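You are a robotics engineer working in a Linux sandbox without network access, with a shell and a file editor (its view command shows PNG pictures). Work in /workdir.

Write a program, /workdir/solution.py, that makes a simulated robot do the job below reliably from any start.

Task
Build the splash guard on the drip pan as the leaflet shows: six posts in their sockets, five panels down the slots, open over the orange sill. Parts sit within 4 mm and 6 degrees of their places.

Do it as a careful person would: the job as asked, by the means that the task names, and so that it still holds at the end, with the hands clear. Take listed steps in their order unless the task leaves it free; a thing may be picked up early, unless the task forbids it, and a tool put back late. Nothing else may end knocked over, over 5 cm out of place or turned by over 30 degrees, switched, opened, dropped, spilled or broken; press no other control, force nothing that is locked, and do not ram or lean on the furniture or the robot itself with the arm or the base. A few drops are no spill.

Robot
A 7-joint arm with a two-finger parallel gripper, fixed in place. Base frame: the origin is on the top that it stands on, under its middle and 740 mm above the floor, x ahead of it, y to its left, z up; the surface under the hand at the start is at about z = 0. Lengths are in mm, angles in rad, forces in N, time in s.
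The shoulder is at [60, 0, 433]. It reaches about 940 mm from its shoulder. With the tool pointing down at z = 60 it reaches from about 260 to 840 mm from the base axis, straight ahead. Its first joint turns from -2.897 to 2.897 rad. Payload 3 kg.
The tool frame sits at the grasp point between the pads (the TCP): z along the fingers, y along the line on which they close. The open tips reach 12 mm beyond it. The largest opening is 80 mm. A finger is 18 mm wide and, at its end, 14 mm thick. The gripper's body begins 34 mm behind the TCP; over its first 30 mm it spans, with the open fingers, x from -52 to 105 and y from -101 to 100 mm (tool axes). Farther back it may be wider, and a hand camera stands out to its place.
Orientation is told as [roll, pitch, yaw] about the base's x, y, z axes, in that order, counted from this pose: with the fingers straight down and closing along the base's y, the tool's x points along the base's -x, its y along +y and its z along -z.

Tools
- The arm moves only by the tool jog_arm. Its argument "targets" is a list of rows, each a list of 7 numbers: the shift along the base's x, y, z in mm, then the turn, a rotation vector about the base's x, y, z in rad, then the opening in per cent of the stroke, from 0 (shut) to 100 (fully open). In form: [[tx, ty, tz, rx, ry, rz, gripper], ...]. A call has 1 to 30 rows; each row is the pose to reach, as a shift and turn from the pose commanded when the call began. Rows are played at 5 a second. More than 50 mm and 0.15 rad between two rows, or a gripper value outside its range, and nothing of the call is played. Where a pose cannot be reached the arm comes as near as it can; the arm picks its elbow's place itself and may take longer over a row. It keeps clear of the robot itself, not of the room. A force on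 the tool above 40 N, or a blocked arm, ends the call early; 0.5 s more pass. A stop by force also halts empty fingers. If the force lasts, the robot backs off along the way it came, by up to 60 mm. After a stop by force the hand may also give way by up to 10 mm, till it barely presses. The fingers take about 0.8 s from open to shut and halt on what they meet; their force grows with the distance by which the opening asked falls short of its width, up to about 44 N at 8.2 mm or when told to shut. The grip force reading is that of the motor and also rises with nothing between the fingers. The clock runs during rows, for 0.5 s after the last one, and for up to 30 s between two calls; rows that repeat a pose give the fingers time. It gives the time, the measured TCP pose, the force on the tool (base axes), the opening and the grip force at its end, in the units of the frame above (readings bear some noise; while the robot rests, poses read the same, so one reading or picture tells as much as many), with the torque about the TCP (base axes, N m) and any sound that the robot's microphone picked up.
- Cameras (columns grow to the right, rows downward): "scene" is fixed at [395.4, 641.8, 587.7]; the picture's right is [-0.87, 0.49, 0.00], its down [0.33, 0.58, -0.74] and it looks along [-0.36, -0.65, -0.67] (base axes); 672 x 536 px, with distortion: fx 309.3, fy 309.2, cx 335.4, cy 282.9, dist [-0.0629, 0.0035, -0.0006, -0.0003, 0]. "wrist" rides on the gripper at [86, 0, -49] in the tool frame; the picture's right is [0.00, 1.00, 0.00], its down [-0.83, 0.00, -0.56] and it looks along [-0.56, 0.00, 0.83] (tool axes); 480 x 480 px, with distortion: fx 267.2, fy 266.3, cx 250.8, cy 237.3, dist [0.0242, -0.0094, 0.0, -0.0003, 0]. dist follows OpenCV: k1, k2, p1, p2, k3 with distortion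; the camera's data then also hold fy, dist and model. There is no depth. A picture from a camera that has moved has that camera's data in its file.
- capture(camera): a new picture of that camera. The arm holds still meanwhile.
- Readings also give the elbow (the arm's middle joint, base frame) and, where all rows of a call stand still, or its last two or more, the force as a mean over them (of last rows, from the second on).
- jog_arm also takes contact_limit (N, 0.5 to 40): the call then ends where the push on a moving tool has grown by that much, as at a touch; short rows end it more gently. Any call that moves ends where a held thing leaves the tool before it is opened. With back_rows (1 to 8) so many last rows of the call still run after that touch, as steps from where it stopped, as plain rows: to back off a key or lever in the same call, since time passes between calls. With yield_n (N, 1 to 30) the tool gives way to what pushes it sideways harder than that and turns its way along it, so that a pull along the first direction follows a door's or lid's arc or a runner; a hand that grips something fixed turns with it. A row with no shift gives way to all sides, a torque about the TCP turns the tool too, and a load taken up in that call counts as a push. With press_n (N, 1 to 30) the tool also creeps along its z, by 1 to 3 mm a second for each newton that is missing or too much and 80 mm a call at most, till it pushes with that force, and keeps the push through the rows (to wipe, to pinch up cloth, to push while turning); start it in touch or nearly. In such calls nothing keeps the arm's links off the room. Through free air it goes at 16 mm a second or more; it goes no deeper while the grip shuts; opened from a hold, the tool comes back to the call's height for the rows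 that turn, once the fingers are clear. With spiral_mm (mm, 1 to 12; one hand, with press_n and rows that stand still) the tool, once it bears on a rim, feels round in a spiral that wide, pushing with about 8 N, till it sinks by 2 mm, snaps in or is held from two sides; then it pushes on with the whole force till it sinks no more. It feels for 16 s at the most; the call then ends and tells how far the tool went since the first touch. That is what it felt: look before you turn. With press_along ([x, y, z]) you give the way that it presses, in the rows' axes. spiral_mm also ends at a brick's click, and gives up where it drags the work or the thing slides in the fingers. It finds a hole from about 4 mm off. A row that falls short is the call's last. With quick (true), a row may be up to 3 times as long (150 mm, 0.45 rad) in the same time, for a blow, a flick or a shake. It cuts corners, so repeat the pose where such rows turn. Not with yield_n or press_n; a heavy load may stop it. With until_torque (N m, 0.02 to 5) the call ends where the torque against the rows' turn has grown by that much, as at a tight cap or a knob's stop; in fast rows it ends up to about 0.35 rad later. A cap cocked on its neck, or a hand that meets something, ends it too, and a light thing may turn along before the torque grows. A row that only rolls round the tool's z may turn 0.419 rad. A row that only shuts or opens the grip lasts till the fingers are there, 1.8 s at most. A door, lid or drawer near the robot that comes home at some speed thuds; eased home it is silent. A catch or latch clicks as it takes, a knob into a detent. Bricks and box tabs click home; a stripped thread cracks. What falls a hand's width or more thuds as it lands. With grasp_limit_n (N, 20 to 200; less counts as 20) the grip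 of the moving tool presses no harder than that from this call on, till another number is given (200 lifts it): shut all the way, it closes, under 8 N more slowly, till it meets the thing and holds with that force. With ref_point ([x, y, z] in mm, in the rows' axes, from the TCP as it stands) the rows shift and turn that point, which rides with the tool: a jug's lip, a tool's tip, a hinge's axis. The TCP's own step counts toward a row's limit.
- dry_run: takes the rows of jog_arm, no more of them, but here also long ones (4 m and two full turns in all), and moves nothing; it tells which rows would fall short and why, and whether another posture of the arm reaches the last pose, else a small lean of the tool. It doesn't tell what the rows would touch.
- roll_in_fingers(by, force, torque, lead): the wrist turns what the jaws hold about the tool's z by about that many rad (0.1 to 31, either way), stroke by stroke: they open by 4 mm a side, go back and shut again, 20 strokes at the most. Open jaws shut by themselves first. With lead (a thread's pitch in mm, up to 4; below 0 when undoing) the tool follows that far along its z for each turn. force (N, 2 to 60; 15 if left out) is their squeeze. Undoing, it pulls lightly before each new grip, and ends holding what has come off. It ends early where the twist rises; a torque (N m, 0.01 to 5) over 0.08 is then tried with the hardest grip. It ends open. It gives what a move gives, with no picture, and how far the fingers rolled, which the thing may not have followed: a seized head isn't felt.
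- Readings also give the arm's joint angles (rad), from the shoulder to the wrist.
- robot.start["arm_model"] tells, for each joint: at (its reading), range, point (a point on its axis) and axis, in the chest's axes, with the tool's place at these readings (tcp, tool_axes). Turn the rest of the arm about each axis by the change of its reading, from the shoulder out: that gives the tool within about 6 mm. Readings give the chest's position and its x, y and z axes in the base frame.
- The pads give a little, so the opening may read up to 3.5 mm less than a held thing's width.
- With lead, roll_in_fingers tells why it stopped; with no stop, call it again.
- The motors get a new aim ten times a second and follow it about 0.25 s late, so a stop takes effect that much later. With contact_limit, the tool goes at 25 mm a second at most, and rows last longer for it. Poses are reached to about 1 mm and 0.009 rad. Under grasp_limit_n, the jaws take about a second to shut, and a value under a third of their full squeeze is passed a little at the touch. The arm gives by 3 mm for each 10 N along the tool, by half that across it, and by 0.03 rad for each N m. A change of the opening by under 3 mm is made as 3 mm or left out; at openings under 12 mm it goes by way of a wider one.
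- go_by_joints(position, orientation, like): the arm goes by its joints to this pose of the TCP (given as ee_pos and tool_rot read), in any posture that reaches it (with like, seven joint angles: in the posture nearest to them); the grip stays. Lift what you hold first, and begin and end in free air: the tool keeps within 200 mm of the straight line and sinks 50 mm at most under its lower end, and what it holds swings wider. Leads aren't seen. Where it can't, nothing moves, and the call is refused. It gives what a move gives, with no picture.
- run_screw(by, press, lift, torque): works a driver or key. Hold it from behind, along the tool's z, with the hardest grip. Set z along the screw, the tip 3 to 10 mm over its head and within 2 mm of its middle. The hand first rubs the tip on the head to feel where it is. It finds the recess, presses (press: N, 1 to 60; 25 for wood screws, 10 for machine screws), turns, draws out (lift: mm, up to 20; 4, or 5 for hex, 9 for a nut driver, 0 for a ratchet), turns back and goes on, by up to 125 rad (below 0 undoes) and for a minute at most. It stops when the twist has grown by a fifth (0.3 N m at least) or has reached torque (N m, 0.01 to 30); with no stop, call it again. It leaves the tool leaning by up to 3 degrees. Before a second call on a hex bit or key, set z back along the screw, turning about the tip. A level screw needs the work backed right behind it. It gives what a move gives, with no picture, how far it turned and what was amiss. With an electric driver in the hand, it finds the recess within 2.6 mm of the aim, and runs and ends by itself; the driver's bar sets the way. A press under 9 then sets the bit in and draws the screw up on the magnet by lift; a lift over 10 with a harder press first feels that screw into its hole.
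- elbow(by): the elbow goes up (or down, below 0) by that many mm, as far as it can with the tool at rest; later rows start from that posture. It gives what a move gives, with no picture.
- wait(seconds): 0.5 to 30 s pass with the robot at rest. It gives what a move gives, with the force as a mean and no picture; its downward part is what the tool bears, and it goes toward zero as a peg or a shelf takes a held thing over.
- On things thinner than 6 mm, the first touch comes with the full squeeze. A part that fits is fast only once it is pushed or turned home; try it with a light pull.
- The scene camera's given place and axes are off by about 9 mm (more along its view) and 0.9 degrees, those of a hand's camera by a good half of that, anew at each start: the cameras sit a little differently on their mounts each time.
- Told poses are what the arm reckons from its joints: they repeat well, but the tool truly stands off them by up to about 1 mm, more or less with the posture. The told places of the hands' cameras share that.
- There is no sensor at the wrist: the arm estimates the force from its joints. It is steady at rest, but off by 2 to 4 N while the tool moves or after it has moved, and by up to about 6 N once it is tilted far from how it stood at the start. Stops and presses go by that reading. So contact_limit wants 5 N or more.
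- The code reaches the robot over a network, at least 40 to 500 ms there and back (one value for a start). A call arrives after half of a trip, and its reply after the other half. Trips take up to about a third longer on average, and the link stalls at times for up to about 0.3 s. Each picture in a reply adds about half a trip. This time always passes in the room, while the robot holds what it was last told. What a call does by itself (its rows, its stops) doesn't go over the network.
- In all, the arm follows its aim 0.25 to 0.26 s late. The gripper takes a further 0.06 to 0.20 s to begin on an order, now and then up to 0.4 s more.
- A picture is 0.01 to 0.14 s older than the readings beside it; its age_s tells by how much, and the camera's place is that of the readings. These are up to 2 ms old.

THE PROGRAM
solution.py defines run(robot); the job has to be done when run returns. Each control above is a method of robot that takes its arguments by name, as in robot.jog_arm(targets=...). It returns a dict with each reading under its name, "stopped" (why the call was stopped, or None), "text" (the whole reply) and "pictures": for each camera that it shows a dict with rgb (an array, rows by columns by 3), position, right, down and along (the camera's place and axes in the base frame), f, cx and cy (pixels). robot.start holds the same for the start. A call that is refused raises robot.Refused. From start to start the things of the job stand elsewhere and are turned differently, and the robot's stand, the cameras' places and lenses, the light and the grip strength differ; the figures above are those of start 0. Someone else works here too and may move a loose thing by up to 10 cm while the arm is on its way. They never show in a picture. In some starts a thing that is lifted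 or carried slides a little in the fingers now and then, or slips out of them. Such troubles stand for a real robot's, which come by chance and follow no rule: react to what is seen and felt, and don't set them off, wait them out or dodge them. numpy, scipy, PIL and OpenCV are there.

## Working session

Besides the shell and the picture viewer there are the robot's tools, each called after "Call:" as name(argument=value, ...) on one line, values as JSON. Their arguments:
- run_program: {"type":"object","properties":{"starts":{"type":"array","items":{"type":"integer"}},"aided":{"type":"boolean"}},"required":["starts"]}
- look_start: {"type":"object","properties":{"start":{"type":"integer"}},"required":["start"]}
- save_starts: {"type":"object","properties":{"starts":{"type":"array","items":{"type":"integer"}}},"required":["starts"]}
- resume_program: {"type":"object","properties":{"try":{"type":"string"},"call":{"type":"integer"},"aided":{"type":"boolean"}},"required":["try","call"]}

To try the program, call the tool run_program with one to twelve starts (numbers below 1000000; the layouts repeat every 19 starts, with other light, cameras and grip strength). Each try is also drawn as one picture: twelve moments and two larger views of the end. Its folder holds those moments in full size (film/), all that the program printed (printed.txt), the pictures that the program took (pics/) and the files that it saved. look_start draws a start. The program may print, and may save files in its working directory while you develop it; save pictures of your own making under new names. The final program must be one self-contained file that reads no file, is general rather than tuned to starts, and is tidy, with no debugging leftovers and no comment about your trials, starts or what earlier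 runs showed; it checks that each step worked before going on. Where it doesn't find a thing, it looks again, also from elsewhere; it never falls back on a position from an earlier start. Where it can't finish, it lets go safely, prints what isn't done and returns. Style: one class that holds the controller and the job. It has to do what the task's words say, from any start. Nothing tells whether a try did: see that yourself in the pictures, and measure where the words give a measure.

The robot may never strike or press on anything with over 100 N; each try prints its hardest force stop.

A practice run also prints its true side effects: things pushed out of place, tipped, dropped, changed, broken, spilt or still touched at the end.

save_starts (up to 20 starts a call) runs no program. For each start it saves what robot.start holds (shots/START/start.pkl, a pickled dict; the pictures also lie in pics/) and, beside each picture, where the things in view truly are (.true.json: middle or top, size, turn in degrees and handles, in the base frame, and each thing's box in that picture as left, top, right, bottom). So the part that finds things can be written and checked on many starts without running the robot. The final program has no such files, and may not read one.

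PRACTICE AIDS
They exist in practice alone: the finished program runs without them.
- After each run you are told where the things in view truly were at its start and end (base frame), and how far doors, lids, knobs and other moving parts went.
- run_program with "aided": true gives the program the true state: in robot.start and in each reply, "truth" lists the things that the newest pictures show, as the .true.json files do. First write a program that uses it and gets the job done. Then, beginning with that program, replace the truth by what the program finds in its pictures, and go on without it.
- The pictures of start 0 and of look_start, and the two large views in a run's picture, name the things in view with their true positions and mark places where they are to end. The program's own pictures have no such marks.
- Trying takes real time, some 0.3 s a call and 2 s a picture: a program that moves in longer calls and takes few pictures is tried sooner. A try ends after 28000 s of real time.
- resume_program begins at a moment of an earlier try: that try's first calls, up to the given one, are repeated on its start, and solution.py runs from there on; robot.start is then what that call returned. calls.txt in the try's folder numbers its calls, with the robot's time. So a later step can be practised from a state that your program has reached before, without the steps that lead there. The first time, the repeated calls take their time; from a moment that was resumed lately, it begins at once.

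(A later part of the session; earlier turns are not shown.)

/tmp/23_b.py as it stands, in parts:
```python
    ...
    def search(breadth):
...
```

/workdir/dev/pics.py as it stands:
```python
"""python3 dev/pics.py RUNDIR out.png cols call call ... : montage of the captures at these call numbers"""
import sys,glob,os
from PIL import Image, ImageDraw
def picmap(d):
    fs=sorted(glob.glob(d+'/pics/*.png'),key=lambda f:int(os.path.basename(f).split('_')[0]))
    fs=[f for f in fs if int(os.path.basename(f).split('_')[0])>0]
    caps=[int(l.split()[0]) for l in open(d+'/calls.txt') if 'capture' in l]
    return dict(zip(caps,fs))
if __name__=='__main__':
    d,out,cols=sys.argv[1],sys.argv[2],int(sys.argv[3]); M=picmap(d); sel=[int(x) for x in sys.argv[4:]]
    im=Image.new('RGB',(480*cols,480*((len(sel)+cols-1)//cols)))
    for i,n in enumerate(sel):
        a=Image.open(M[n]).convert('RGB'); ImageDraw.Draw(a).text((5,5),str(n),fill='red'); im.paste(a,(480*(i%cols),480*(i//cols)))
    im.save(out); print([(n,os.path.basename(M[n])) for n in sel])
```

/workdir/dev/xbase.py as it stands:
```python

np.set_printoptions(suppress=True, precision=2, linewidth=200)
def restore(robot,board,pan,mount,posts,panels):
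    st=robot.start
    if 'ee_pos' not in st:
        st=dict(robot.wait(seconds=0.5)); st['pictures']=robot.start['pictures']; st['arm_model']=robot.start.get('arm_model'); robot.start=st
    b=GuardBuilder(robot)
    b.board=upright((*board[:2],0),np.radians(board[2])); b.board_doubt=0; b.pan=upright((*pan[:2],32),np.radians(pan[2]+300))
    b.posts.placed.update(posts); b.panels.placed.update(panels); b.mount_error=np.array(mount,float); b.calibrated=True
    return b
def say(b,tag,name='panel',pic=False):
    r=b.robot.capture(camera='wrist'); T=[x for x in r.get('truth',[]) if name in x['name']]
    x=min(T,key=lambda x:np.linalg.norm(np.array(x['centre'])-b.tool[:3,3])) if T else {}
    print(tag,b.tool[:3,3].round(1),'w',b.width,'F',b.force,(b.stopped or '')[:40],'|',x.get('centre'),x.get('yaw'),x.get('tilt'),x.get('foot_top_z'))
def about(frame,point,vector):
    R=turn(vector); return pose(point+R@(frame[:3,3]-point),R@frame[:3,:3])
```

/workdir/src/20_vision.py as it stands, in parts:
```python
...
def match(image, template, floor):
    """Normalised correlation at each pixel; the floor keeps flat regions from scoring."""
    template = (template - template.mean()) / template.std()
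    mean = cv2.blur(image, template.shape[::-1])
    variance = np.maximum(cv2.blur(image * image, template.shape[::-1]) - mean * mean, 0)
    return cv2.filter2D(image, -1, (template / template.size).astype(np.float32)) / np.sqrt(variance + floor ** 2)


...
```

Call:
run_program(starts=[1045,1043,11,142], aided=true)

```text
start 1045: the program ran to its end; ended at 441 s after 235 calls; force stops 0; side effects: none; picture: runs/084_start1045/film.png
truly, at the start (base frame, mm): hexagonal drip pan middle [407.0, -234.0, 27.0], turned -12.0 degrees; slotted corner post middle [803.0, -265.0, 60.0], turned 180.0 degrees; slotted corner post middle [738.0, -265.0, 60.0], turned -155.0 degrees; slotted corner post middle [673.0, -265.0, 60.0], turned -130.0 degrees; slotted corner post middle [803.0, -355.0, 60.0], turned -105.0 degrees; slotted corner post middle [738.0, -355.0, 60.0], turned -80.0 degrees; slotted corner post middle [673.0, -355.0, 60.0], turned -55.0 degrees; guard panel middle [133.0, -215.0, 48.0], turned 180.0 degrees; guard panel middle [133.0, -263.0, 48.0], turned 180.0 degrees; guard panel middle [133.0, -311.0, 48.0], turned 180.0 degrees; guard panel middle [133.0, -359.0, 48.0], turned 180.0 degrees; guard panel middle [133.0, -407.0, 48.0], turned 180.0 degrees; splash guard kit board middle [433.0, -315.0, 14.0], turned 180.0 degrees
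truly, at the end (base frame, mm): hexagonal drip pan middle [407.0, -234.0, 27.0], turned -12.0 degrees; slotted corner post middle [497.0, -133.0, 66.0], turned 168.0 degrees; slotted corner post middle [540.0, -261.0, 66.0], turned -132.0 degrees; slotted corner post middle [450.0, -362.0, 66.0], turned 168.0 degrees; slotted corner post middle [365.0, -106.0, 66.0], turned 108.0 degrees; slotted corner post middle [275.0, -207.0, 66.0], turned 169.0 degrees; slotted corner post middle [318.0, -335.0, 66.0], turned -132.0 degrees; guard panel middle [431.0, -119.0, 72.0], turned -12.0 degrees; guard panel middle [519.0, -198.0, 72.0], turned -71.0 degrees; guard panel middle [319.0, -156.0, 72.0], turned -132.0 degrees; guard panel middle [297.0, -271.0, 72.0], turned 109.0 degrees; guard panel middle [494.0, -312.0, 72.0], turned -132.0 degrees; splash guard kit board middle [433.0, -315.0, 14.0], turned 180.0 degrees; splash guard leaflet middle [433.0, -583.0, 133.0], turned 180.0 degrees

start 1043: the program ran to its end; ended at 409 s after 232 calls; force stops 0; side effects: none; picture: runs/084_start1043/film.png
truly, at the start (base frame, mm): hexagonal drip pan middle [479.0, 174.0, 27.0], turned -67.0 degrees; slotted corner post middle [755.0, 380.0, 60.0], turned -135.0 degrees; slotted corner post middle [709.0, 334.0, 60.0], turned -110.0 degrees; slotted corner post middle [663.0, 288.0, 60.0], turned -85.0 degrees; slotted corner post middle [819.0, 317.0, 60.0], turned -60.0 degrees; slotted corner post middle [773.0, 271.0, 60.0], turned -35.0 degrees; slotted corner post middle [727.0, 225.0, 60.0], turned -10.0 degrees; guard panel middle [246.0, -58.0, 48.0], turned -135.0 degrees; guard panel middle [280.0, -92.0, 48.0], turned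 -135.0 degrees; guard panel middle [314.0, -126.0, 48.0], turned -135.0 degrees; guard panel middle [348.0, -160.0, 48.0], turned -135.0 degrees; guard panel middle [382.0, -194.0, 48.0], turned -135.0 degrees; splash guard kit board middle [529.0, 83.0, 14.0], turned -135.0 degrees; splash guard leaflet middle [718.0, -106.0, 133.0], turned -135.0 degrees
truly, at the end (base frame, mm): hexagonal drip pan middle [480.0, 174.0, 27.0], turned -67.0 degrees; slotted corner post middle [346.0, 190.0, 66.0], turned 53.0 degrees; slotted corner post middle [399.0, 66.0, 66.0], turned 113.0 degrees; slotted corner post middle [532.0, 49.0, 66.0], turned 173.0 degrees; slotted corner post middle [427.0, 298.0, 66.0], turned -127.0 degrees; slotted corner post middle [561.0, 281.0, 66.0], turned -67.0 degrees; slotted corner post middle [614.0, 157.0, 66.0], turned -7.0 degrees; guard panel middle [386.0, 243.0, 72.0], turned -127.0 degrees; guard panel middle [494.0, 289.0, 72.0], turned -7.0 degrees; guard panel middle [588.0, 218.0, 72.0], turned -67.0 degrees; guard panel middle [466.0, 57.0, 72.0], turned -7.0 degrees; guard panel middle [573.0, 103.0, 72.0], turned -127.0 degrees; splash guard kit board middle [529.0, 83.0, 14.0], turned -135.0 degrees; splash guard leaflet middle [718.0, -106.0, 133.0], turned -135.0 degrees

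start 11: the program ran to its end; ended at 373 s after 234 calls; force stops 0; side effects: none; picture: runs/084_start11/film.png
truly, at the start (base frame, mm): hexagonal drip pan middle [529.0, 83.0, 27.0], turned -135.0 degrees; slotted corner post middle [755.0, 380.0, 60.0], turned -135.0 degrees; slotted corner post middle [709.0, 334.0, 60.0], turned -110.0 degrees; slotted corner post middle [663.0, 288.0, 60.0], turned -85.0 degrees; slotted corner post middle [819.0, 317.0, 60.0], turned -60.0 degrees; slotted corner post middle [773.0, 271.0, 60.0], turned -35.0 degrees; slotted corner post middle [727.0, 225.0, 60.0], turned -10.0 degrees; guard panel middle [246.0, -58.0, 48.0], turned -135.0 degrees; guard panel middle [280.0, -92.0, 48.0], turned -135.0 degrees; guard panel middle [314.0, -126.0, 48.0], turned -135.0 degrees; guard panel middle [348.0, -160.0, 48.0], turned -135.0 degrees; guard panel middle [382.0, -194.0, 48.0], turned -135.0 degrees; splash guard leaflet middle [718.0, -106.0, 133.0], turned -135.0 degrees; splash guard kit board middle [529.0, 83.0, 14.0], turned -135.0 degrees
truly, at the end (base frame, mm): hexagonal drip pan middle [529.0, 83.0, 27.0], turned -135.0 degrees; slotted corner post middle [399.0, 118.0, 66.0], turned 45.0 degrees; slotted corner post middle [434.0, -12.0, 66.0], turned 105.0 degrees; slotted corner post middle [565.0, -47.0, 66.0], turned 165.0 degrees; slotted corner post middle [494.0, 214.0, 66.0], turned -135.0 degrees; slotted corner post middle [625.0, 180.0, 66.0], turned -75.0 degrees; slotted corner post middle [660.0, 49.0, 66.0], turned -15.0 degrees; guard panel middle [560.0, 197.0, 72.0], turned -15.0 degrees; guard panel middle [500.0, -30.0, 72.0], turned 165.0 degrees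; guard panel middle [417.0, 52.0, 72.0], turned -75.0 degrees; guard panel middle [643.0, 114.0, 72.0], turned -75.0 degrees; guard panel middle [613.0, 1.0, 72.0], turned -135.0 degrees; splash guard kit board middle [529.0, 83.0, 14.0], turned -135.0 degrees; splash guard leaflet middle [718.0, -106.0, 133.0], turned -135.0 degrees

start 142: the program ran to its end; ended at 401 s after 231 calls; force stops 0; side effects: none; picture: runs/084_start142/film.png
truly, at the start (base frame, mm): hexagonal drip pan middle [484.0, 162.0, 27.0], turned -154.0 degrees; slotted corner post middle [755.0, 380.0, 60.0], turned -135.0 degrees; slotted corner post middle [709.0, 334.0, 60.0], turned -110.0 degrees; slotted corner post middle [663.0, 288.0, 60.0], turned -85.0 degrees; slotted corner post middle [819.0, 317.0, 60.0], turned -60.0 degrees; slotted corner post middle [773.0, 271.0, 60.0], turned -35.0 degrees; slotted corner post middle [727.0, 225.0, 60.0], turned -10.0 degrees; guard panel middle [246.0, -58.0, 48.0], turned -135.0 degrees; guard panel middle [280.0, -92.0, 48.0], turned -135.0 degrees; guard panel middle [314.0, -126.0, 48.0], turned -135.0 degrees; guard panel middle [348.0, -160.0, 48.0], turned -135.0 degrees; guard panel middle [382.0, -194.0, 48.0], turned -135.0 degrees; splash guard leaflet middle [718.0, -106.0, 133.0], turned -135.0 degrees
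truly, at the end (base frame, mm): hexagonal drip pan middle [485.0, 162.0, 27.0], turned -154.0 degrees; slotted corner post middle [494.0, 297.0, 66.0], turned -153.0 degrees; slotted corner post middle [606.0, 222.0, 66.0], turned -94.0 degrees; slotted corner post middle [597.0, 87.0, 66.0], turned -154.0 degrees; slotted corner post middle [372.0, 237.0, 66.0], turned 146.0 degrees; slotted corner post middle [363.0, 102.0, 66.0], turned -154.0 degrees; slotted corner post middle [476.0, 27.0, 66.0], turned -94.0 degrees; guard panel middle [368.0, 170.0, 72.0], turned -94.0 degrees; guard panel middle [550.0, 259.0, 72.0], turned -34.0 degrees; guard panel middle [420.0, 64.0, 72.0], turned -34.0 degrees; guard panel middle [601.0, 154.0, 72.0], turned -94.0 degrees; guard panel middle [536.0, 57.0, 72.0], turned -154.0 degrees; splash guard kit board middle [529.0, 83.0, 14.0], turned -135.0 degrees; splash guard leaflet middle [718.0, -106.0, 133.0], turned -135.0 degrees
```

```bash
cd /workdir && cat > dev/q.py <<'EOF'
"""quality summary of dev runs"""
import sys,re,glob,numpy as np
for d in sorted(glob.glob(f'/workdir/runs/{int(sys.argv[1]):03d}_*')):
    t=open(d+'/printed.txt').read()
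    yaw=float(re.search(r'^mount.* (\S+)$',t,re.M)[1])
    sc=[np.median([np.hypot(*eval(x)) for x in re.findall(r':(\[.*?\])',l)] or [9]) for l in t.split('\n') if l.startswith('sight_corners')]
    pr=[float(x) for x in re.findall(r'proud (\S+)',t)]
    print(d.split('/')[-1],f'yaw {yaw:.2f} pan shifts mean {np.mean(sc):.2f} max {max(sc):.1f} proud max {max(pr)} OUT {t.count("OUT")}',[l[:70] for l in t.split('\n') if re.match('Setback|The sp|Not done|Trace|DROP',l)])
EOF
python3 dev/q.py 84; python3 dev/q.py 81; python3 dev/q.py 55 | cut -c1-90; grep -A12 -m1 "^  #13 " runs/084_start1045/printed.txt | cut -c1-170;  grep -A8 -m1 "^  #31 " runs/084_start1045/printed.txt | cut -c1-170
```

```text
084_start1043 yaw -126.96 pan shifts mean 0.45 max 0.9 proud max 1.0 OUT 0 ['The splash guard is built.']
084_start1045 yaw -71.66 pan shifts mean 0.43 max 0.6 proud max 0.8 OUT 0 ['The splash guard is built.']
084_start11 yaw 164.91 pan shifts mean 0.95 max 2.1 proud max 0.7 OUT 0 ['The splash guard is built.']
084_start142 yaw 146.21 pan shifts mean 0.52 max 0.8 proud max 1.0 OUT 0 ['The splash guard is built.']
081_start139 yaw -14.11 pan shifts mean 0.72 max 1.5 proud max 17.4 OUT 1 ['Setback: the panel does not enter its seat.', 'The splash guard is built.']
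081_start140 yaw -62.21 pan shifts mean 0.57 max 1.3 proud max 0.2 OUT 1 ['Setback: the panel does not enter its seat.', 'The splash guard is built.']
081_start141 yaw -123.98 pan shifts mean 1.02 max 2.6 proud max 1.1 OUT 1 ['Setback: stopped in row 4: the held thing left the tool; the commanded', 'Setback: the panel does not enter its seat.', 'The splash guard is built.']
081_start147 yaw -114.30 pan shifts mean 0.69 max 1.5 proud max 27.6 OUT 2 ['Setback: the panel does not enter its seat.', 'Setback: no posture of the arm gets there.', 'Setback: the panel does not enter its seat.', 'The splash guard is built.']
081_start35 yaw 27.02 pan shifts mean 0.93 max 2.4 proud max 0.7 OUT 1 ['Setback: stopped in row 4: the held thing left the tool; the commanded', 'Setback: the panel does not enter its seat.', 'Setback: stopped in row 3: the held thing left the tool; the commanded', 'The splash guard is built.']
055_start117 yaw -171.21 pan shifts mean 0.62 max 1.7 proud max 0.6 OUT 0 ["DROP ('post', 
055_start118 yaw -67.05 pan shifts mean 0.86 max 1.8 proud max 41.8 OUT 0 ["DROP ('post', 
055_start119 yaw 37.34 pan shifts mean 1.08 max 2.3 proud max 28.4 OUT 0 ["DROP ('post', 0
055_start120 yaw -14.03 pan shifts mean 0.59 max 2.1 proud max 17.6 OUT 0 ["DROP ('post', 
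055_start121 yaw -62.17 pan shifts mean 0.71 max 1.0 proud max 0.9 OUT 0 ['Setback: the he
055_start122 yaw -124.04 pan shifts mean 0.56 max 1.4 proud max 41.2 OUT 0 ["DROP ('post',
055_start123 yaw 146.11 pan shifts mean 0.99 max 1.4 proud max 0.1 OUT 0 ["DROP ('post', 3
055_start124 yaw -155.03 pan shifts mean 0.76 max 1.7 proud max 0.7 OUT 0 ["DROP ('post', 
  #13 go_ t=21.1 p=[410.8, -235.0, 250.9] F=[2.3, 0.4, 1.1] w=80.0 q=[-0.44, -0.03, -0.15, 2.66, -0.01, 0.51, -3.55] dq=0.04 
  #14 capture {'camera': 'wrist'}
  #15 go_ t=24.4 p=[534.8, -306.9, 202.6] F=[1.5, 0.0, 0.4] w=80.0 q=[-0.58, 0.41, 0.01, 2.16, -0.01, 0.57, -3.18] dq=0.01 
  #16 capture {'camera': 'wrist'}
  #17 go_ t=27.2 p=[410.3, -378.7, 202.7] F=[1.9, 0.2, 0.2] w=80.0 q=[-0.55, 0.32, -0.26, 2.34, 0.18, 0.5, -2.52] dq=0.03 
  #18 capture {'camera': 'wrist'}
mount [0.0832, -3.9169, 6.9112, 0.004, -0.0047, 0.0024] [ 406.83 -234.14   32.  ] -71.65702590236376
  #19 go_ t=31.0 p=[743.9, -314.5, 281.8] F=[0.8, -1.1, 1.4] w=80.0 q=[-0.42, 0.81, -0.01, 1.24, 0.0, 1.09, -2.52] dq=0.01 
  #20 capture {'camera': 'wrist'}
survey_holder@20 [[-240.1, -49.9], [-240.0, 40.0], [-305.0, -50.0], [-304.9, 39.9], [-370.0, -50.0], [-370.0, 39.9]]
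  #21 go_ t=36.0 p=[673.4, -265.4, 226.3] F=[3.1, 1.6, 0.0] w=80.0 q=[-0.44, 0.61, 0.03, 1.74, -0.03, 0.79, -3.36] dq=0.03 
  #22 dry_run every row is in reach
  #23 jog t=38.2 p=[672.8, -265.8, 167.4] F=[1.2, -1.4, 1.1] w=44.1 q=[-0.45, 0.72, 0.04, 1.72, -0.04, 0.7, -3.35] 
  #31 dry_run every row is in reach
  #32 jog t=54.6 p=[448.9, -361.8, 165.9] F=[2.8, -0.2, 1.9] w=23.8 q=[-0.58, 0.43, -0.15, 2.28, 0.15, 0.43, -2.75] 
  #33 capture {'camera': 'wrist'}
fit_held@33 top [0.0, -0.1, -0.0] low [0.1, -0.0, -0.0] share 0.55 tilt 0 x 1
sight_corners@33 0:[-0.3, -0.2] 1:[-0.1, -0.2] 2:[-0.1, -0.4] 4:[-0.2, -0.2] 5:[-0.4, -0.3]
  #34 jog t=57.4 p=[448.3, -361.9, 128.6] F=[1.8, 0.7, 2.3] w=23.8 q=[-0.61, 0.53, -0.12, 2.26, 0.17, 0.36, -2.76] 
  #35 jog t=60.0 p=[449.0, -362.1, 104.8] F=[2.1, 0.3, 2.6] w=23.8 q=[-0.63, 0.59, -0.1, 2.23, 0.18, 0.32, -2.77] stopped in row 7: the force on the tool changed by as mu
insert@35 proud 0.4
  #36 jog t=61.7 p=[448.9, -362.2, 104.8] F=[1.7, 0.1, 2.6] w=39.8 q=[-0.63, 0.59, -0.1, 2.23, 0.18, 0.32, -2.77] 
```

```bash
cd /workdir && python3 dev/mk.py "drops=['post','panel']"
```

```text
DROPS=['post','panel']
STOP=99
RESUME=None
```

Call:
run_program(starts=[143,144,145,146,148,149,150,151], aided=true)

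```text
start 143: the program ran to its end; ended at 473 s after 272 calls; force stops 0; side effects: none; picture: runs/085_start143/film.png
truly, at the start (base frame, mm): hexagonal drip pan middle [355.0, -239.0, 27.0], turned -95.0 degrees; slotted corner post middle [753.0, -265.0, 60.0], turned 180.0 degrees; slotted corner post middle [688.0, -265.0, 60.0], turned -155.0 degrees; slotted corner post middle [623.0, -265.0, 60.0], turned -130.0 degrees; slotted corner post middle [753.0, -355.0, 60.0], turned -105.0 degrees; slotted corner post middle [688.0, -355.0, 60.0], turned -80.0 degrees; slotted corner post middle [623.0, -355.0, 60.0], turned -55.0 degrees; guard panel middle [83.0, -215.0, 48.0], turned 180.0 degrees; guard panel middle [83.0, -263.0, 48.0], turned 180.0 degrees; guard panel middle [83.0, -311.0, 48.0], turned 180.0 degrees; guard panel middle [83.0, -359.0, 48.0], turned 180.0 degrees; guard panel middle [83.0, -407.0, 48.0], turned 180.0 degrees; splash guard leaflet middle [383.0, -583.0, 133.0], turned 180.0 degrees
truly, at the end (base frame, mm): hexagonal drip pan middle [356.0, -240.0, 27.0], turned -95.0 degrees; slotted corner post middle [246.0, -161.0, 66.0], turned 25.0 degrees; slotted corner post middle [233.0, -296.0, 66.0], turned 84.0 degrees; slotted corner post middle [343.0, -374.0, 66.0], turned 145.0 degrees; slotted corner post middle [368.0, -105.0, 66.0], turned 85.0 degrees; slotted corner post middle [479.0, -183.0, 66.0], turned -95.0 degrees; slotted corner post middle [466.0, -317.0, 66.0], turned -36.0 degrees; guard panel middle [424.0, -144.0, 72.0], turned -35.0 degrees; guard panel middle [473.0, -251.0, 72.0], turned -95.0 degrees; guard panel middle [306.0, -133.0, 72.0], turned 25.0 degrees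; guard panel middle [287.0, -334.0, 72.0], turned 145.0 degrees; guard panel middle [405.0, -346.0, 72.0], turned -155.0 degrees; splash guard kit board middle [383.0, -315.0, 14.0], turned 180.0 degrees; splash guard leaflet middle [383.0, -583.0, 133.0], turned 180.0 degrees

start 144: the program ran to its end; ended at 1092 s after 478 calls; force stops 0; side effects: none; picture: runs/085_start144/film.png
truly, at the start (base frame, mm): hexagonal drip pan middle [529.0, 83.0, 27.0], turned -135.0 degrees; slotted corner post middle [755.0, 380.0, 60.0], turned -135.0 degrees; slotted corner post middle [709.0, 334.0, 60.0], turned -110.0 degrees; slotted corner post middle [663.0, 288.0, 60.0], turned -85.0 degrees; slotted corner post middle [819.0, 317.0, 60.0], turned -60.0 degrees; slotted corner post middle [773.0, 271.0, 60.0], turned -35.0 degrees; slotted corner post middle [727.0, 225.0, 60.0], turned -10.0 degrees; guard panel middle [246.0, -58.0, 48.0], turned -135.0 degrees; guard panel middle [280.0, -92.0, 48.0], turned -135.0 degrees; guard panel middle [314.0, -126.0, 48.0], turned -135.0 degrees; guard panel middle [348.0, -160.0, 48.0], turned -135.0 degrees; guard panel middle [382.0, -194.0, 48.0], turned -135.0 degrees; splash guard kit board middle [529.0, 83.0, 14.0], turned -135.0 degrees
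truly, at the end (base frame, mm): hexagonal drip pan middle [529.0, 83.0, 27.0], turned -135.0 degrees; slotted corner post middle [399.0, 118.0, 66.0], turned 45.0 degrees; slotted corner post middle [434.0, -12.0, 66.0], turned 105.0 degrees; slotted corner post middle [564.0, -47.0, 66.0], turned 165.0 degrees; slotted corner post middle [1026.0, 335.0, 12.0], turned 171.0 degrees; slotted corner post middle [624.0, 179.0, 66.0], turned -75.0 degrees; slotted corner post middle [660.0, 48.0, 66.0], turned -15.0 degrees; guard panel middle [246.0, -58.0, 48.0], turned -135.0 degrees; guard panel middle [280.0, -92.0, 48.0], turned -135.0 degrees; guard panel middle [314.0, -126.0, 48.0], turned -135.0 degrees; guard panel middle [348.0, -160.0, 48.0], turned -135.0 degrees; guard panel middle [382.0, -194.0, 48.0], turned -135.0 degrees; splash guard kit board middle [529.0, 83.0, 14.0], turned -135.0 degrees; rumpled yellow t-shirt middle [877.0, 514.0, 36.0], its own corners (two of the hem, then the upper outer ends) [[934.0, 569.0, 2.0], [890.0, 511.0, 2.0], [778.0, 545.0, 1.0], [974.0, 493.0, 1.0]], the middle of its top edge [810.0, 464.0, 5.0], 19% lying open; splash guard leaflet middle [718.0, -106.0, 133.0], turned -135.0 degrees

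start 145: the program ran to its end; ended at 1342 s after 597 calls; force stops 0; side effects: none; picture: runs/085_start145/film.png
truly, at the start (base frame, mm): hexagonal drip pan middle [494.0, 64.0, 27.0], turned 33.0 degrees; slotted corner post middle [755.0, 380.0, 60.0], turned -135.0 degrees; slotted corner post middle [709.0, 334.0, 60.0], turned -110.0 degrees; slotted corner post middle [663.0, 288.0, 60.0], turned -85.0 degrees; slotted corner post middle [819.0, 317.0, 60.0], turned -60.0 degrees; slotted corner post middle [773.0, 271.0, 60.0], turned -35.0 degrees; slotted corner post middle [727.0, 225.0, 60.0], turned -10.0 degrees; guard panel middle [246.0, -58.0, 48.0], turned -135.0 degrees; guard panel middle [280.0, -92.0, 48.0], turned -135.0 degrees; guard panel middle [314.0, -126.0, 48.0], turned -135.0 degrees; guard panel middle [348.0, -160.0, 48.0], turned -135.0 degrees; guard panel middle [382.0, -194.0, 48.0], turned -135.0 degrees; splash guard kit board middle [529.0, 83.0, 14.0], turned -135.0 degrees; splash guard leaflet middle [718.0, -106.0, 133.0], turned -135.0 degrees
truly, at the end (base frame, mm): hexagonal drip pan middle [495.0, 65.0, 27.0], turned 33.0 degrees; slotted corner post middle [375.0, 127.0, 66.0], turned 153.0 degrees; slotted corner post middle [609.0, 138.0, 66.0], turned 153.0 degrees; slotted corner post middle [615.0, 3.0, 66.0], turned -147.0 degrees; slotted corner post middle [488.0, 200.0, 66.0], turned 93.0 degrees; slotted corner post middle [381.0, -8.0, 66.0], turned -146.0 degrees; slotted corner post middle [501.0, -70.0, 66.0], turned -87.0 degrees; guard panel middle [549.0, 169.0, 72.0], turned -27.0 degrees; guard panel middle [439.0, 65.0, 25.0], turned -100.0 degrees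; guard panel middle [378.0, 60.0, 72.0], turned -87.0 degrees; guard panel middle [441.0, -39.0, 72.0], turned 153.0 degrees; guard panel middle [612.0, 70.0, 72.0], turned -87.0 degrees; splash guard kit board middle [529.0, 83.0, 14.0], turned -135.0 degrees; splash guard leaflet middle [718.0, -106.0, 133.0], turned -135.0 degrees

start 146: the program ran to its end; ended at 586 s after 305 calls; force stops 0; side effects: none; picture: runs/085_start146/film.png
truly, at the start (base frame, mm): hexagonal drip pan middle [497.0, 153.0, 27.0], turned 52.0 degrees; slotted corner post middle [755.0, 380.0, 60.0], turned -135.0 degrees; slotted corner post middle [709.0, 334.0, 60.0], turned -110.0 degrees; slotted corner post middle [663.0, 288.0, 60.0], turned -85.0 degrees; slotted corner post middle [819.0, 317.0, 60.0], turned -60.0 degrees; slotted corner post middle [773.0, 271.0, 60.0], turned -35.0 degrees; slotted corner post middle [727.0, 225.0, 60.0], turned -10.0 degrees; guard panel middle [246.0, -58.0, 48.0], turned -135.0 degrees; guard panel middle [280.0, -92.0, 48.0], turned -135.0 degrees; guard panel middle [314.0, -126.0, 48.0], turned -135.0 degrees; guard panel middle [348.0, -160.0, 48.0], turned -135.0 degrees; guard panel middle [382.0, -194.0, 48.0], turned -135.0 degrees; splash guard kit board middle [529.0, 83.0, 14.0], turned -135.0 degrees; splash guard leaflet middle [718.0, -106.0, 133.0], turned -135.0 degrees
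truly, at the end (base frame, mm): hexagonal drip pan middle [498.0, 153.0, 27.0], turned 52.0 degrees; slotted corner post middle [364.0, 171.0, 66.0], turned 52.0 degrees; slotted corner post middle [415.0, 46.0, 66.0], turned -128.0 degrees; slotted corner post middle [549.0, 28.0, 66.0], turned 172.0 degrees; slotted corner post middle [447.0, 278.0, 66.0], turned -128.0 degrees; slotted corner post middle [581.0, 259.0, 66.0], turned -68.0 degrees; slotted corner post middle [632.0, 134.0, 66.0], turned -8.0 degrees; guard panel middle [515.0, 268.0, 72.0], turned -8.0 degrees; guard panel middle [390.0, 108.0, 72.0], turned -68.0 degrees; guard panel middle [406.0, 225.0, 72.0], turned 52.0 degrees; guard panel middle [607.0, 196.0, 72.0], turned -68.0 degrees; guard panel middle [483.0, 37.0, 72.0], turned -8.0 degrees; splash guard kit board middle [529.0, 83.0, 14.0], turned -135.0 degrees; splash guard leaflet middle [718.0, -106.0, 133.0], turned -135.0 degrees

start 148: the program ran to its end; ended at 814 s after 459 calls; force stops 0; side effects: none; picture: runs/085_start148/film.png
truly, at the start (base frame, mm): hexagonal drip pan middle [487.0, 165.0, 27.0], turned 123.0 degrees; slotted corner post middle [755.0, 380.0, 60.0], turned -135.0 degrees; slotted corner post middle [709.0, 334.0, 60.0], turned -110.0 degrees; slotted corner post middle [663.0, 288.0, 60.0], turned -85.0 degrees; slotted corner post middle [819.0, 317.0, 60.0], turned -60.0 degrees; slotted corner post middle [773.0, 271.0, 60.0], turned -35.0 degrees; slotted corner post middle [727.0, 225.0, 60.0], turned -10.0 degrees; guard panel middle [246.0, -58.0, 48.0], turned -135.0 degrees; guard panel middle [280.0, -92.0, 48.0], turned -135.0 degrees; guard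 panel middle [314.0, -126.0, 48.0], turned -135.0 degrees; guard panel middle [348.0, -160.0, 48.0], turned -135.0 degrees; guard panel middle [382.0, -194.0, 48.0], turned -135.0 degrees; splash guard leaflet middle [718.0, -106.0, 133.0], turned -135.0 degrees; splash guard kit board middle [529.0, 83.0, 14.0], turned -135.0 degrees
truly, at the end (base frame, mm): hexagonal drip pan middle [486.0, 166.0, 27.0], turned 122.0 degrees; slotted corner post middle [351.0, 160.0, 66.0], turned 63.0 degrees; slotted corner post middle [423.0, 46.0, 66.0], turned -118.0 degrees; slotted corner post middle [558.0, 52.0, 66.0], turned -178.0 degrees; slotted corner post middle [414.0, 280.0, 66.0], turned -118.0 degrees; slotted corner post middle [549.0, 286.0, 66.0], turned -58.0 degrees; slotted corner post middle [621.0, 171.0, 66.0], turned 2.0 degrees; guard panel middle [388.0, 103.0, 72.0], turned -58.0 degrees; guard panel middle [491.0, 49.0, 72.0], turned 2.0 degrees; guard panel middle [482.0, 283.0, 72.0], turned 3.0 degrees; guard panel middle [382.0, 219.0, 72.0], turned 62.0 degrees; guard panel middle [590.0, 111.0, 72.0], turned -118.0 degrees; splash guard kit board middle [528.0, 84.0, 14.0], turned -135.0 degrees

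start 149: the program ran to its end; ended at 483 s after 274 calls; force stops 0; side effects: none; picture: runs/085_start149/film.png
truly, at the start (base frame, mm): hexagonal drip pan middle [433.0, -197.0, 27.0], turned 87.0 degrees; slotted corner post middle [803.0, -265.0, 60.0], turned 180.0 degrees; slotted corner post middle [738.0, -265.0, 60.0], turned -155.0 degrees; slotted corner post middle [673.0, -265.0, 60.0], turned -130.0 degrees; slotted corner post middle [803.0, -355.0, 60.0], turned -105.0 degrees; slotted corner post middle [738.0, -355.0, 60.0], turned -80.0 degrees; slotted corner post middle [673.0, -355.0, 60.0], turned -55.0 degrees; guard panel middle [133.0, -215.0, 48.0], turned 180.0 degrees; guard panel middle [133.0, -263.0, 48.0], turned 180.0 degrees; guard panel middle [133.0, -311.0, 48.0], turned 180.0 degrees; guard panel middle [133.0, -359.0, 48.0], turned 180.0 degrees; guard panel middle [133.0, -407.0, 48.0], turned 180.0 degrees; splash guard kit board middle [433.0, -315.0, 14.0], turned 180.0 degrees
truly, at the end (base frame, mm): hexagonal drip pan middle [433.0, -197.0, 27.0], turned 87.0 degrees; slotted corner post middle [320.0, -124.0, 66.0], turned 27.0 degrees; slotted corner post middle [313.0, -258.0, 66.0], turned -153.0 degrees; slotted corner post middle [426.0, -332.0, 66.0], turned 147.0 degrees; slotted corner post middle [440.0, -62.0, 66.0], turned 87.0 degrees; slotted corner post middle [553.0, -135.0, 66.0], turned -93.0 degrees; slotted corner post middle [546.0, -270.0, 66.0], turned -153.0 degrees; guard panel middle [496.0, -99.0, 72.0], turned -33.0 degrees; guard panel middle [379.0, -93.0, 72.0], turned -153.0 degrees; guard panel middle [316.0, -191.0, 72.0], turned -93.0 degrees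; guard panel middle [369.0, -295.0, 72.0], turned -33.0 degrees; guard panel middle [486.0, -301.0, 72.0], turned -153.0 degrees; splash guard kit board middle [433.0, -315.0, 14.0], turned 180.0 degrees; splash guard leaflet middle [433.0, -583.0, 133.0], turned -180.0 degrees

start 150: the program ran to its end; ended at 603 s after 290 calls; force stops 0; side effects: none; picture: runs/085_start150/film.png
truly, at the start (base frame, mm): hexagonal drip pan middle [479.0, 174.0, 27.0], turned -67.0 degrees; slotted corner post middle [755.0, 380.0, 60.0], turned -135.0 degrees; slotted corner post middle [709.0, 334.0, 60.0], turned -110.0 degrees; slotted corner post middle [663.0, 288.0, 60.0], turned -85.0 degrees; slotted corner post middle [819.0, 317.0, 60.0], turned -60.0 degrees; slotted corner post middle [773.0, 271.0, 60.0], turned -35.0 degrees; slotted corner post middle [727.0, 225.0, 60.0], turned -10.0 degrees; guard panel middle [246.0, -58.0, 48.0], turned -135.0 degrees; guard panel middle [280.0, -92.0, 48.0], turned -135.0 degrees; guard panel middle [314.0, -126.0, 48.0], turned -135.0 degrees; guard panel middle [348.0, -160.0, 48.0], turned -135.0 degrees; guard panel middle [382.0, -194.0, 48.0], turned -135.0 degrees
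truly, at the end (base frame, mm): hexagonal drip pan middle [480.0, 174.0, 27.0], turned -67.0 degrees; slotted corner post middle [346.0, 190.0, 66.0], turned 53.0 degrees; slotted corner post middle [399.0, 66.0, 66.0], turned 113.0 degrees; slotted corner post middle [533.0, 50.0, 66.0], turned -67.0 degrees; slotted corner post middle [904.0, 397.0, 13.0], turned 13.0 degrees; slotted corner post middle [561.0, 282.0, 66.0], turned -67.0 degrees; slotted corner post middle [614.0, 157.0, 66.0], turned -7.0 degrees; guard panel middle [246.0, -58.0, 48.0], turned -135.0 degrees; guard panel middle [280.0, -92.0, 48.0], turned -135.0 degrees; guard panel middle [314.0, -126.0, 48.0], turned -135.0 degrees; guard panel middle [348.0, -160.0, 48.0], turned -135.0 degrees; guard panel middle [382.0, -194.0, 48.0], turned -135.0 degrees; rumpled yellow t-shirt middle [877.0, 513.0, 36.0], its own corners (two of the hem, then the upper outer ends) [[934.0, 569.0, 2.0], [890.0, 511.0, 2.0], [778.0, 545.0, 1.0], [975.0, 493.0, 1.0]], the middle of its top edge [810.0, 464.0, 5.0], 19% lying open; splash guard kit board middle [529.0, 83.0, 14.0], turned -135.0 degrees

start 151: the program ran to its end; ended at 693 s after 377 calls; force stops 0; side effects: none; picture: runs/085_start151/film.png
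truly, at the start (base frame, mm): hexagonal drip pan middle [451.0, -285.0, 27.0], turned 110.0 degrees; slotted corner post middle [788.0, -262.0, 60.0], turned -180.0 degrees; slotted corner post middle [723.0, -262.0, 60.0], turned -155.0 degrees; slotted corner post middle [658.0, -262.0, 60.0], turned -130.0 degrees; slotted corner post middle [788.0, -352.0, 60.0], turned -105.0 degrees; slotted corner post middle [723.0, -352.0, 60.0], turned -80.0 degrees; slotted corner post middle [658.0, -352.0, 60.0], turned -55.0 degrees; guard panel middle [118.0, -214.0, 48.0], turned -180.0 degrees; guard panel middle [118.0, -262.0, 48.0], turned -180.0 degrees; guard panel middle [118.0, -310.0, 48.0], turned -180.0 degrees; guard panel middle [118.0, -358.0, 48.0], turned -180.0 degrees; guard panel middle [118.0, -406.0, 48.0], turned -180.0 degrees; splash guard leaflet middle [433.0, -583.0, 133.0], turned 180.0 degrees
truly, at the end (base frame, mm): hexagonal drip pan middle [451.0, -284.0, 27.0], turned 110.0 degrees; slotted corner post middle [538.0, -181.0, 66.0], turned 169.0 degrees; slotted corner post middle [584.0, -308.0, 66.0], turned -130.0 degrees; slotted corner post middle [497.0, -412.0, 66.0], turned 170.0 degrees; slotted corner post middle [405.0, -157.0, 66.0], turned 109.0 degrees; slotted corner post middle [318.0, -260.0, 66.0], turned -70.0 degrees; slotted corner post middle [364.0, -388.0, 66.0], turned -130.0 degrees; guard panel middle [471.0, -169.0, 72.0], turned -10.0 degrees; guard panel middle [361.0, -210.0, 72.0], turned -130.0 degrees; guard panel middle [341.0, -325.0, 72.0], turned -71.0 degrees; guard panel middle [540.0, -361.0, 72.0], turned -130.0 degrees; guard panel middle [430.0, -400.0, 72.0], turned 170.0 degrees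; splash guard kit board middle [417.0, -314.0, 14.0], turned -180.0 degrees; splash guard leaflet middle [433.0, -583.0, 133.0], turned 180.0 degrees
```

```bash
cd /workdir && python3 dev/q.py 85
```

```text
085_start143 yaw -155.08 pan shifts mean 0.71 max 1.9 proud max 0.8 OUT 0 ["DROP ('post', 5) [62. -7. -7.]", 'Setback: DEV DROP.', "DROP ('panel', 2) [60.  8.  5.]", 'Setback: DEV DROP.', 'The splash guard is built.']
085_start144 yaw 164.99 pan shifts mean 0.41 max 0.6 proud max 0.4 OUT 0 ["DROP ('post', 5) [70.  5.  4.]", 'Setback: DEV DROP.', 'Setback: no posture of the arm gets there.', 'Setback: no posture of the arm gets there.', 'Setback: no posture of the arm gets there.', 'Setback: no posture of the arm gets there.', 'Setback: no posture of the arm gets there.', 'Setback: no posture of the arm gets there.', 'Setback: no posture of the arm gets there.', 'Setback: no posture of the arm gets there.', 'Setback: no posture of the arm gets there.', 'Setback: no posture of the arm gets there.', 'Setback: no posture of the arm gets there.', 'Not done: not in place: post 6, panel 1, panel 2, panel 3, panel 4, pa']
085_start145 yaw -27.22 pan shifts mean 0.66 max 1.5 proud max 3.3 OUT 0 ["DROP ('post', 4) [79.  9.  5.]", 'Setback: DEV DROP.', 'Setback: the post does not stand as it seemed to.', 'Setback: the post is not seen in its seat.', "DROP ('panel', 3) [ 100. -215.  -31.]", 'Setback: DEV DROP.', 'Setback: no posture of the arm gets there.', 'Setback: no posture of the arm gets there.', 'Setback: no posture of the arm gets there.', 'Setback: no posture of the arm gets there.', 'Setback: no posture of the arm gets there.', 'Setback: no posture of the arm gets there.', 'Setback: no posture of the arm gets there.', 'Setback: no posture of the arm gets there.', 'Setback: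 no posture of the arm gets there.', 'Setback: no posture of the arm gets there.', 'Setback: no posture of the arm gets there.', 'Setback: no posture of the arm gets there.', 'Not done: not in place: panel 3.']
085_start146 yaw -7.91 pan shifts mean 0.56 max 1.2 proud max 41.6 OUT 0 ["DROP ('post', 1) [57. -0. -5.]", 'Setback: DEV DROP.', "DROP ('panel', 2) [90. -9. -5.]", 'Setback: DEV DROP.', 'The splash guard is built.']
085_start148 yaw 62.72 pan shifts mean 0.85 max 2.1 proud max 41.5 OUT 0 ["DROP ('post', 4) [57.  8.  3.]", 'Setback: DEV DROP.', "DROP ('panel', 1) [87. -4.  7.]", 'Setback: DEV DROP.', 'Setback: stopped in row 8: the force on the tool changed by as much as', 'Setback: stopped in row 8: the force on the tool changed by as much as', 'Setback: stopped in row 7: the force on the tool changed by as much as', 'Setback: the pan is not where it was.', 'Setback: the pan is not where it was.', 'The splash guard is built.']
085_start149 yaw 26.88 pan shifts mean 0.57 max 0.9 proud max 1.4 OUT 0 ["DROP ('post', 1) [75.  4.  5.]", 'Setback: DEV DROP.', "DROP ('panel', 1) [ 86. -10.   6.]", 'Setback: DEV DROP.', 'The splash guard is built.']
085_start150 yaw -127.06 pan shifts mean 0.44 max 0.6 proud max 0.7 OUT 0 ["DROP ('post', 5) [83.  5.  4.]", 'Setback: DEV DROP.', 'Setback: no posture of the arm gets there.', 'Setback: no posture of the arm gets there.', 'Setback: no posture of the arm gets there.', 'Setback: no posture of the arm gets there.', 'Setback: no posture of the arm gets there.', 'Setback: no posture of the arm gets there.', 'Setback: no posture of the arm gets there.', 'Setback: no posture of the arm gets there.', 'Setback: no posture of the arm gets there.', 'Setback: no posture of the arm gets there.', 'Setback: no posture of the arm gets there.',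 'Not done: not in place: post 5, panel 1, panel 2, panel 3, panel 4, pa']
085_start151 yaw 49.68 pan shifts mean 0.80 max 2.3 proud max 42.1 OUT 0 ["DROP ('post', 4) [58. -8. -5.]", 'Setback: DEV DROP.', "DROP ('panel', 4) [100. -83. -30.]", 'Setback: DEV DROP.', 'Setback: the pan is not where it was.', 'The splash guard is built.']
```

```bash
cd /workdir && grep -v "^  #" runs/085_start145/printed.txt | sed -n '/DROP (.post/,$p' | grep -v "^fit_held" | cut -c1-170 | head -48; echo; grep -B7 -m1 "Setback: stopped" runs/085_start148/printed.txt | cut -c1-200; grep -B3 "pan is not" runs/085_start1{48,51}/printed.txt | cut -c18-220
```

```text
DROP ('post', 4) [79.  9.  5.]
Setback: DEV DROP.
find_pan@114 [-0.5, 0.7, 0.0] [0.0, 0.0, 0.1]
inspect@114 {0, 1, 4, 5} set()
survey_holder@117 [[-371.0, -46.3], [-369.3, 40.4]]
locate_post@121 NONE
Setback: the post does not stand as it seemed to.
find_pan@125 [-0.1, -0.1, 0.0] [0.0, 0.0, 0.1]
inspect@125 {0, 1, 4, 5} set()
survey_holder@128 [[-371.1, -46.3], [-369.4, 40.1]]
locate_post@132 [0.7, -0.0, 0.0] [-0.0, 0.0, -0.7]
sight_corners@142 1:[0.8, -1.1] 2:[0.7, -1.0] 3:[0.3, -0.7]
insert@144 proud 0.9
install@147 == post 2
locate_post@151 NONE
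sight_corners@161 2:[0.0, -0.2] 3:[0.0, 0.2]
insert@164 proud 3.3
lower@172 press -2.4
Setback: the post is not seen in its seat.
find_pan@184 [-0.7, 1.5, 0.0] [0.0, 0.0, 0.1]
inspect@190 {0, 1, 2, 4, 5} set()
survey_holder@198 []
search_fallen@204 n=3 ([848.8, 501.1, 34.2], [-0.0, -38.5, -75.2]) mark 0.43 truth ([343.0, 185.0, 12.0], 90, -147.0)
search_fallen@204 n=3 ([790.4, 469.6, 100.0], [0.0, -51.8, -50.0]) mark 0.36 truth ([343.0, 185.0, 12.0], 90, -147.0)
search_fallen@210 n=3 ([828.0, 466.9, 34.5], [0.0, 34.8, 172.8]) mark 0.35 truth ([343.0, 185.0, 12.0], 90, -147.0)
search_fallen@216 n=3 ([343.6, 179.9, 12.5], [-0.0, -0.3, -55.7]) mark 0.60 truth ([343.0, 185.0, 12.0], 90, -147.0)
search_fallen@222 n=3 ([342.5, 185.4, 12.1], [-0.0, 5.2, 128.2]) mark 0.67 truth ([343.0, 185.0, 12.0], 90, -147.0)
set_down@236 w=40.0
stand_up@236 w=40.0
survey_holder@238 [[-240.2, -49.5]]
locate_post@242 [0.2, -0.2, 0.0] [-0.0, 0.0, 0.2]
sight_corners@253 2:[0.1, -1.6] 3:[-0.1, -1.3]
insert@255 proud 0.5
install@258 == post 3
survey_rack@261 [[300.5, 92.1], [300.5, 44.1], [300.5, -3.9], [300.5, -51.7], [301.3, -99.5]]
locate_panel@266 [-0.0, 0.3, 0.0] [-0.0, -0.0, 0.1]
sight_corners@275 0:[0.3, 0.0] 1:[0.6, -0.2] 2:[0.6, -0.8]
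insert@277 proud 0.3
install@280 == panel 0
locate_panel@284 [-0.0, 0.4, 0.0] [-0.0, -0.0, 0.1]
sight_corners@293 0:[0.3, 0.6] 4:[0.1, -0.1] 5:[0.1, 0.3]
insert@295 proud 0.2
install@300 == panel 4
locate_panel@304 [0.0, 0.5, -0.0] [0.0, 0.0, -0.1]
sight_corners@313 2:[0.6, -0.0] 3:[0.4, 0.3] 4:[0.0, 0.2]
insert@315 proud 0.9
install@318 == panel 3
locate_panel@322 [0.0, 0.2, -0.0] [0.0, 0.0, -0.1]

  #193 go_ t=302.6 p=[328.9, -133.1, 207.2] F=[-1.2, 0.5, 1.3] w=0.0 q=[1.53, 0.79, -1.63, 2.92, 1.31, 0.83, -2.09] dq=0.03 
  #194 dry_run every row is in reach
  #195 jog t=304.3 p=[329.0, -133.0, 207.2] F=[0.0, 0.5, 1.1] w=25.9 q=[1.53, 0.79, -1.63, 2.92, 1.31, 0.83, -2.1] 
  #196 capture {'camera': 'wrist'}
locate_panel@196 [0.0, -0.2, -0.0] [0.0, 0.0, 0.1]
  #197 jog t=306.1 p=[309.7, -123.7, 109.3] F=[-1.9, -0.5, 0.1] w=25.9 q=[1.12, 0.81, -1.05, 2.83, 1.78, 0.7, -2.39] 
  #198 jog t=308.4 p=[310.7, -126.1, 86.2] F=[-1.3, -0.7, 2.3] w=26.2 q=[1.05, 0.88, -0.96, 2.78, 1.88, 0.72, -2.44] stopped in row 8: the force on the tool changed by as much a
Setback: stopped in row 8: the force on the tool changed by as much as was asked; the commanded pose now lies on the row's line, as far along as the tool got.
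/printed.txt-  #344 go_ t=599.5 p=[363.9, 279.5, 283.2] F=[-1.4, 0.1, 0.9] w=78.7 q=[0.82, -0.14, -0.08, 2.67, -0.02, 0.62, -1.12] dq=0.02 
/printed.txt-  #345 capture {'camera': 'wrist'}
/printed.txt-sight_corners@345 1:[0.0, -0.2]
/printed.txt:Setback: the pan is not where it was.

/printed.txt-  #390 go_ t=690.1 p=[365.5, 280.2, 282.9] F=[0.0, 0.0, 0.0] w=78.7 q=[0.74, -0.14, 0.01, 2.67, 0.0, 0.61, -1.14] dq=0.01 
/printed.txt-  #391 capture {'camera': 'wrist'}
/printed.txt-sight_corners@391 1:[-1.5, -1.5]
/printed.txt:Setback: the pan is not where it was.

/printed.txt-  #307 go_ t=554.4 p=[438.7, -118.9, 284.1] F=[-0.4, 0.0, 2.1] w=79.0 q=[-0.31, -0.19, 0.0, 2.72, 0.0, 0.61, -2.48] dq=0.00 
/printed.txt-  #308 capture {'camera': 'wrist'}
/printed.txt-sight_corners@308 1:[-1.8, -1.5]
/printed.txt:Setback: the pan is not where it was.
```

```bash
cd /workdir && grep -v "^  #" runs/085_start145/printed.txt | sed -n '/DROP (.panel/,$p' | grep -v "^fit_held" | cut -c1-170 | sed -n 10,22p; grep "fit_held@1[56]" runs/085_start145/printed.txt; python3 dev/pics.py runs/085_start145 /tmp/a1.png 4 128 151 156 161; python3 dev/pics.py runs/085_start148 /tmp/a2.png 2 345 391;  python3 dev/pics.py runs/085_start151 /tmp/a3.png 1 308; n=$(grep "^search_fallen" runs/085_start145/printed.txt | tail -1 | sed 's/.*@\([0-9]*\) .*/\1/'); python3 dev/pics.py runs/085_start145 /tmp/a4.png 1 $n; python3 -c "
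import cv2,numpy as np
r=cv2.imread
cv2.imwrite('/tmp/a.png',np.vstack([r('/tmp/a1.png'),np.hstack([r(f'/tmp/a{i}.png') for i in (2,3,4)])]))"
```

```text
install@356 == panel 1
survey_rack@361 []
search_fallen@367 n=3 ([440.3, 66.3, 27.6], [-12.2, -4.1, -99.5]) mark 0.98 truth ([439.0, 65.0, 25.0], 80, -100.0)
search_fallen@373 n=3 ([439.7, 66.0, 27.0], [11.7, 3.9, 79.6]) mark 0.99 truth ([439.0, 65.0, 25.0], 80, -100.0)
Setback: no posture of the arm gets there.
find_pan@376 [-0.5, 1.4, 0.0] [0.0, 0.0, -0.1]
inspect@376 {0, 1, 2, 3, 4, 5} {0, 1, 3, 4}
survey_rack@381 []
search_fallen@388 n=3 ([440.1, 65.6, 25.8], [11.4, 2.9, 79.7]) mark 0.97 truth ([439.0, 65.0, 25.0], 80, -100.0)
search_fallen@394 n=3 ([440.5, 66.3, 25.5], [-12.4, -3.3, -100.3]) mark 0.94 truth ([439.0, 65.0, 25.0], 80, -100.0)
Setback: no posture of the arm gets there.
find_pan@397 [0.1, 0.3, 0.0] [0.0, 0.0, -0.1]
inspect@397 {0, 1, 2, 3, 4, 5} {0, 1, 3, 4}
fit_held@156 top [-1.1, -0.3, -2.8] low [-9.6, -0.6, -5.0] share 0.49 tilt 12 x 2
fit_held@161 top [0.1, 0.3, -0.0] low [-0.3, -0.0, -0.1] share 0.50 tilt 18 x 1
fit_held@161 top [-2.4, 0.0, -3.1] low [-9.7, -0.4, -5.0] share 0.50 tilt 12 x 2
[(128, '155_wrist.png'), (151, '181_wrist.png'), (156, '186_wrist.png'), (161, '192_wrist.png')]
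[(345, '393_wrist.png'), (391, '441_wrist.png')]
[(308, '355_wrist.png')]
[(595, '655_wrist.png')]
```

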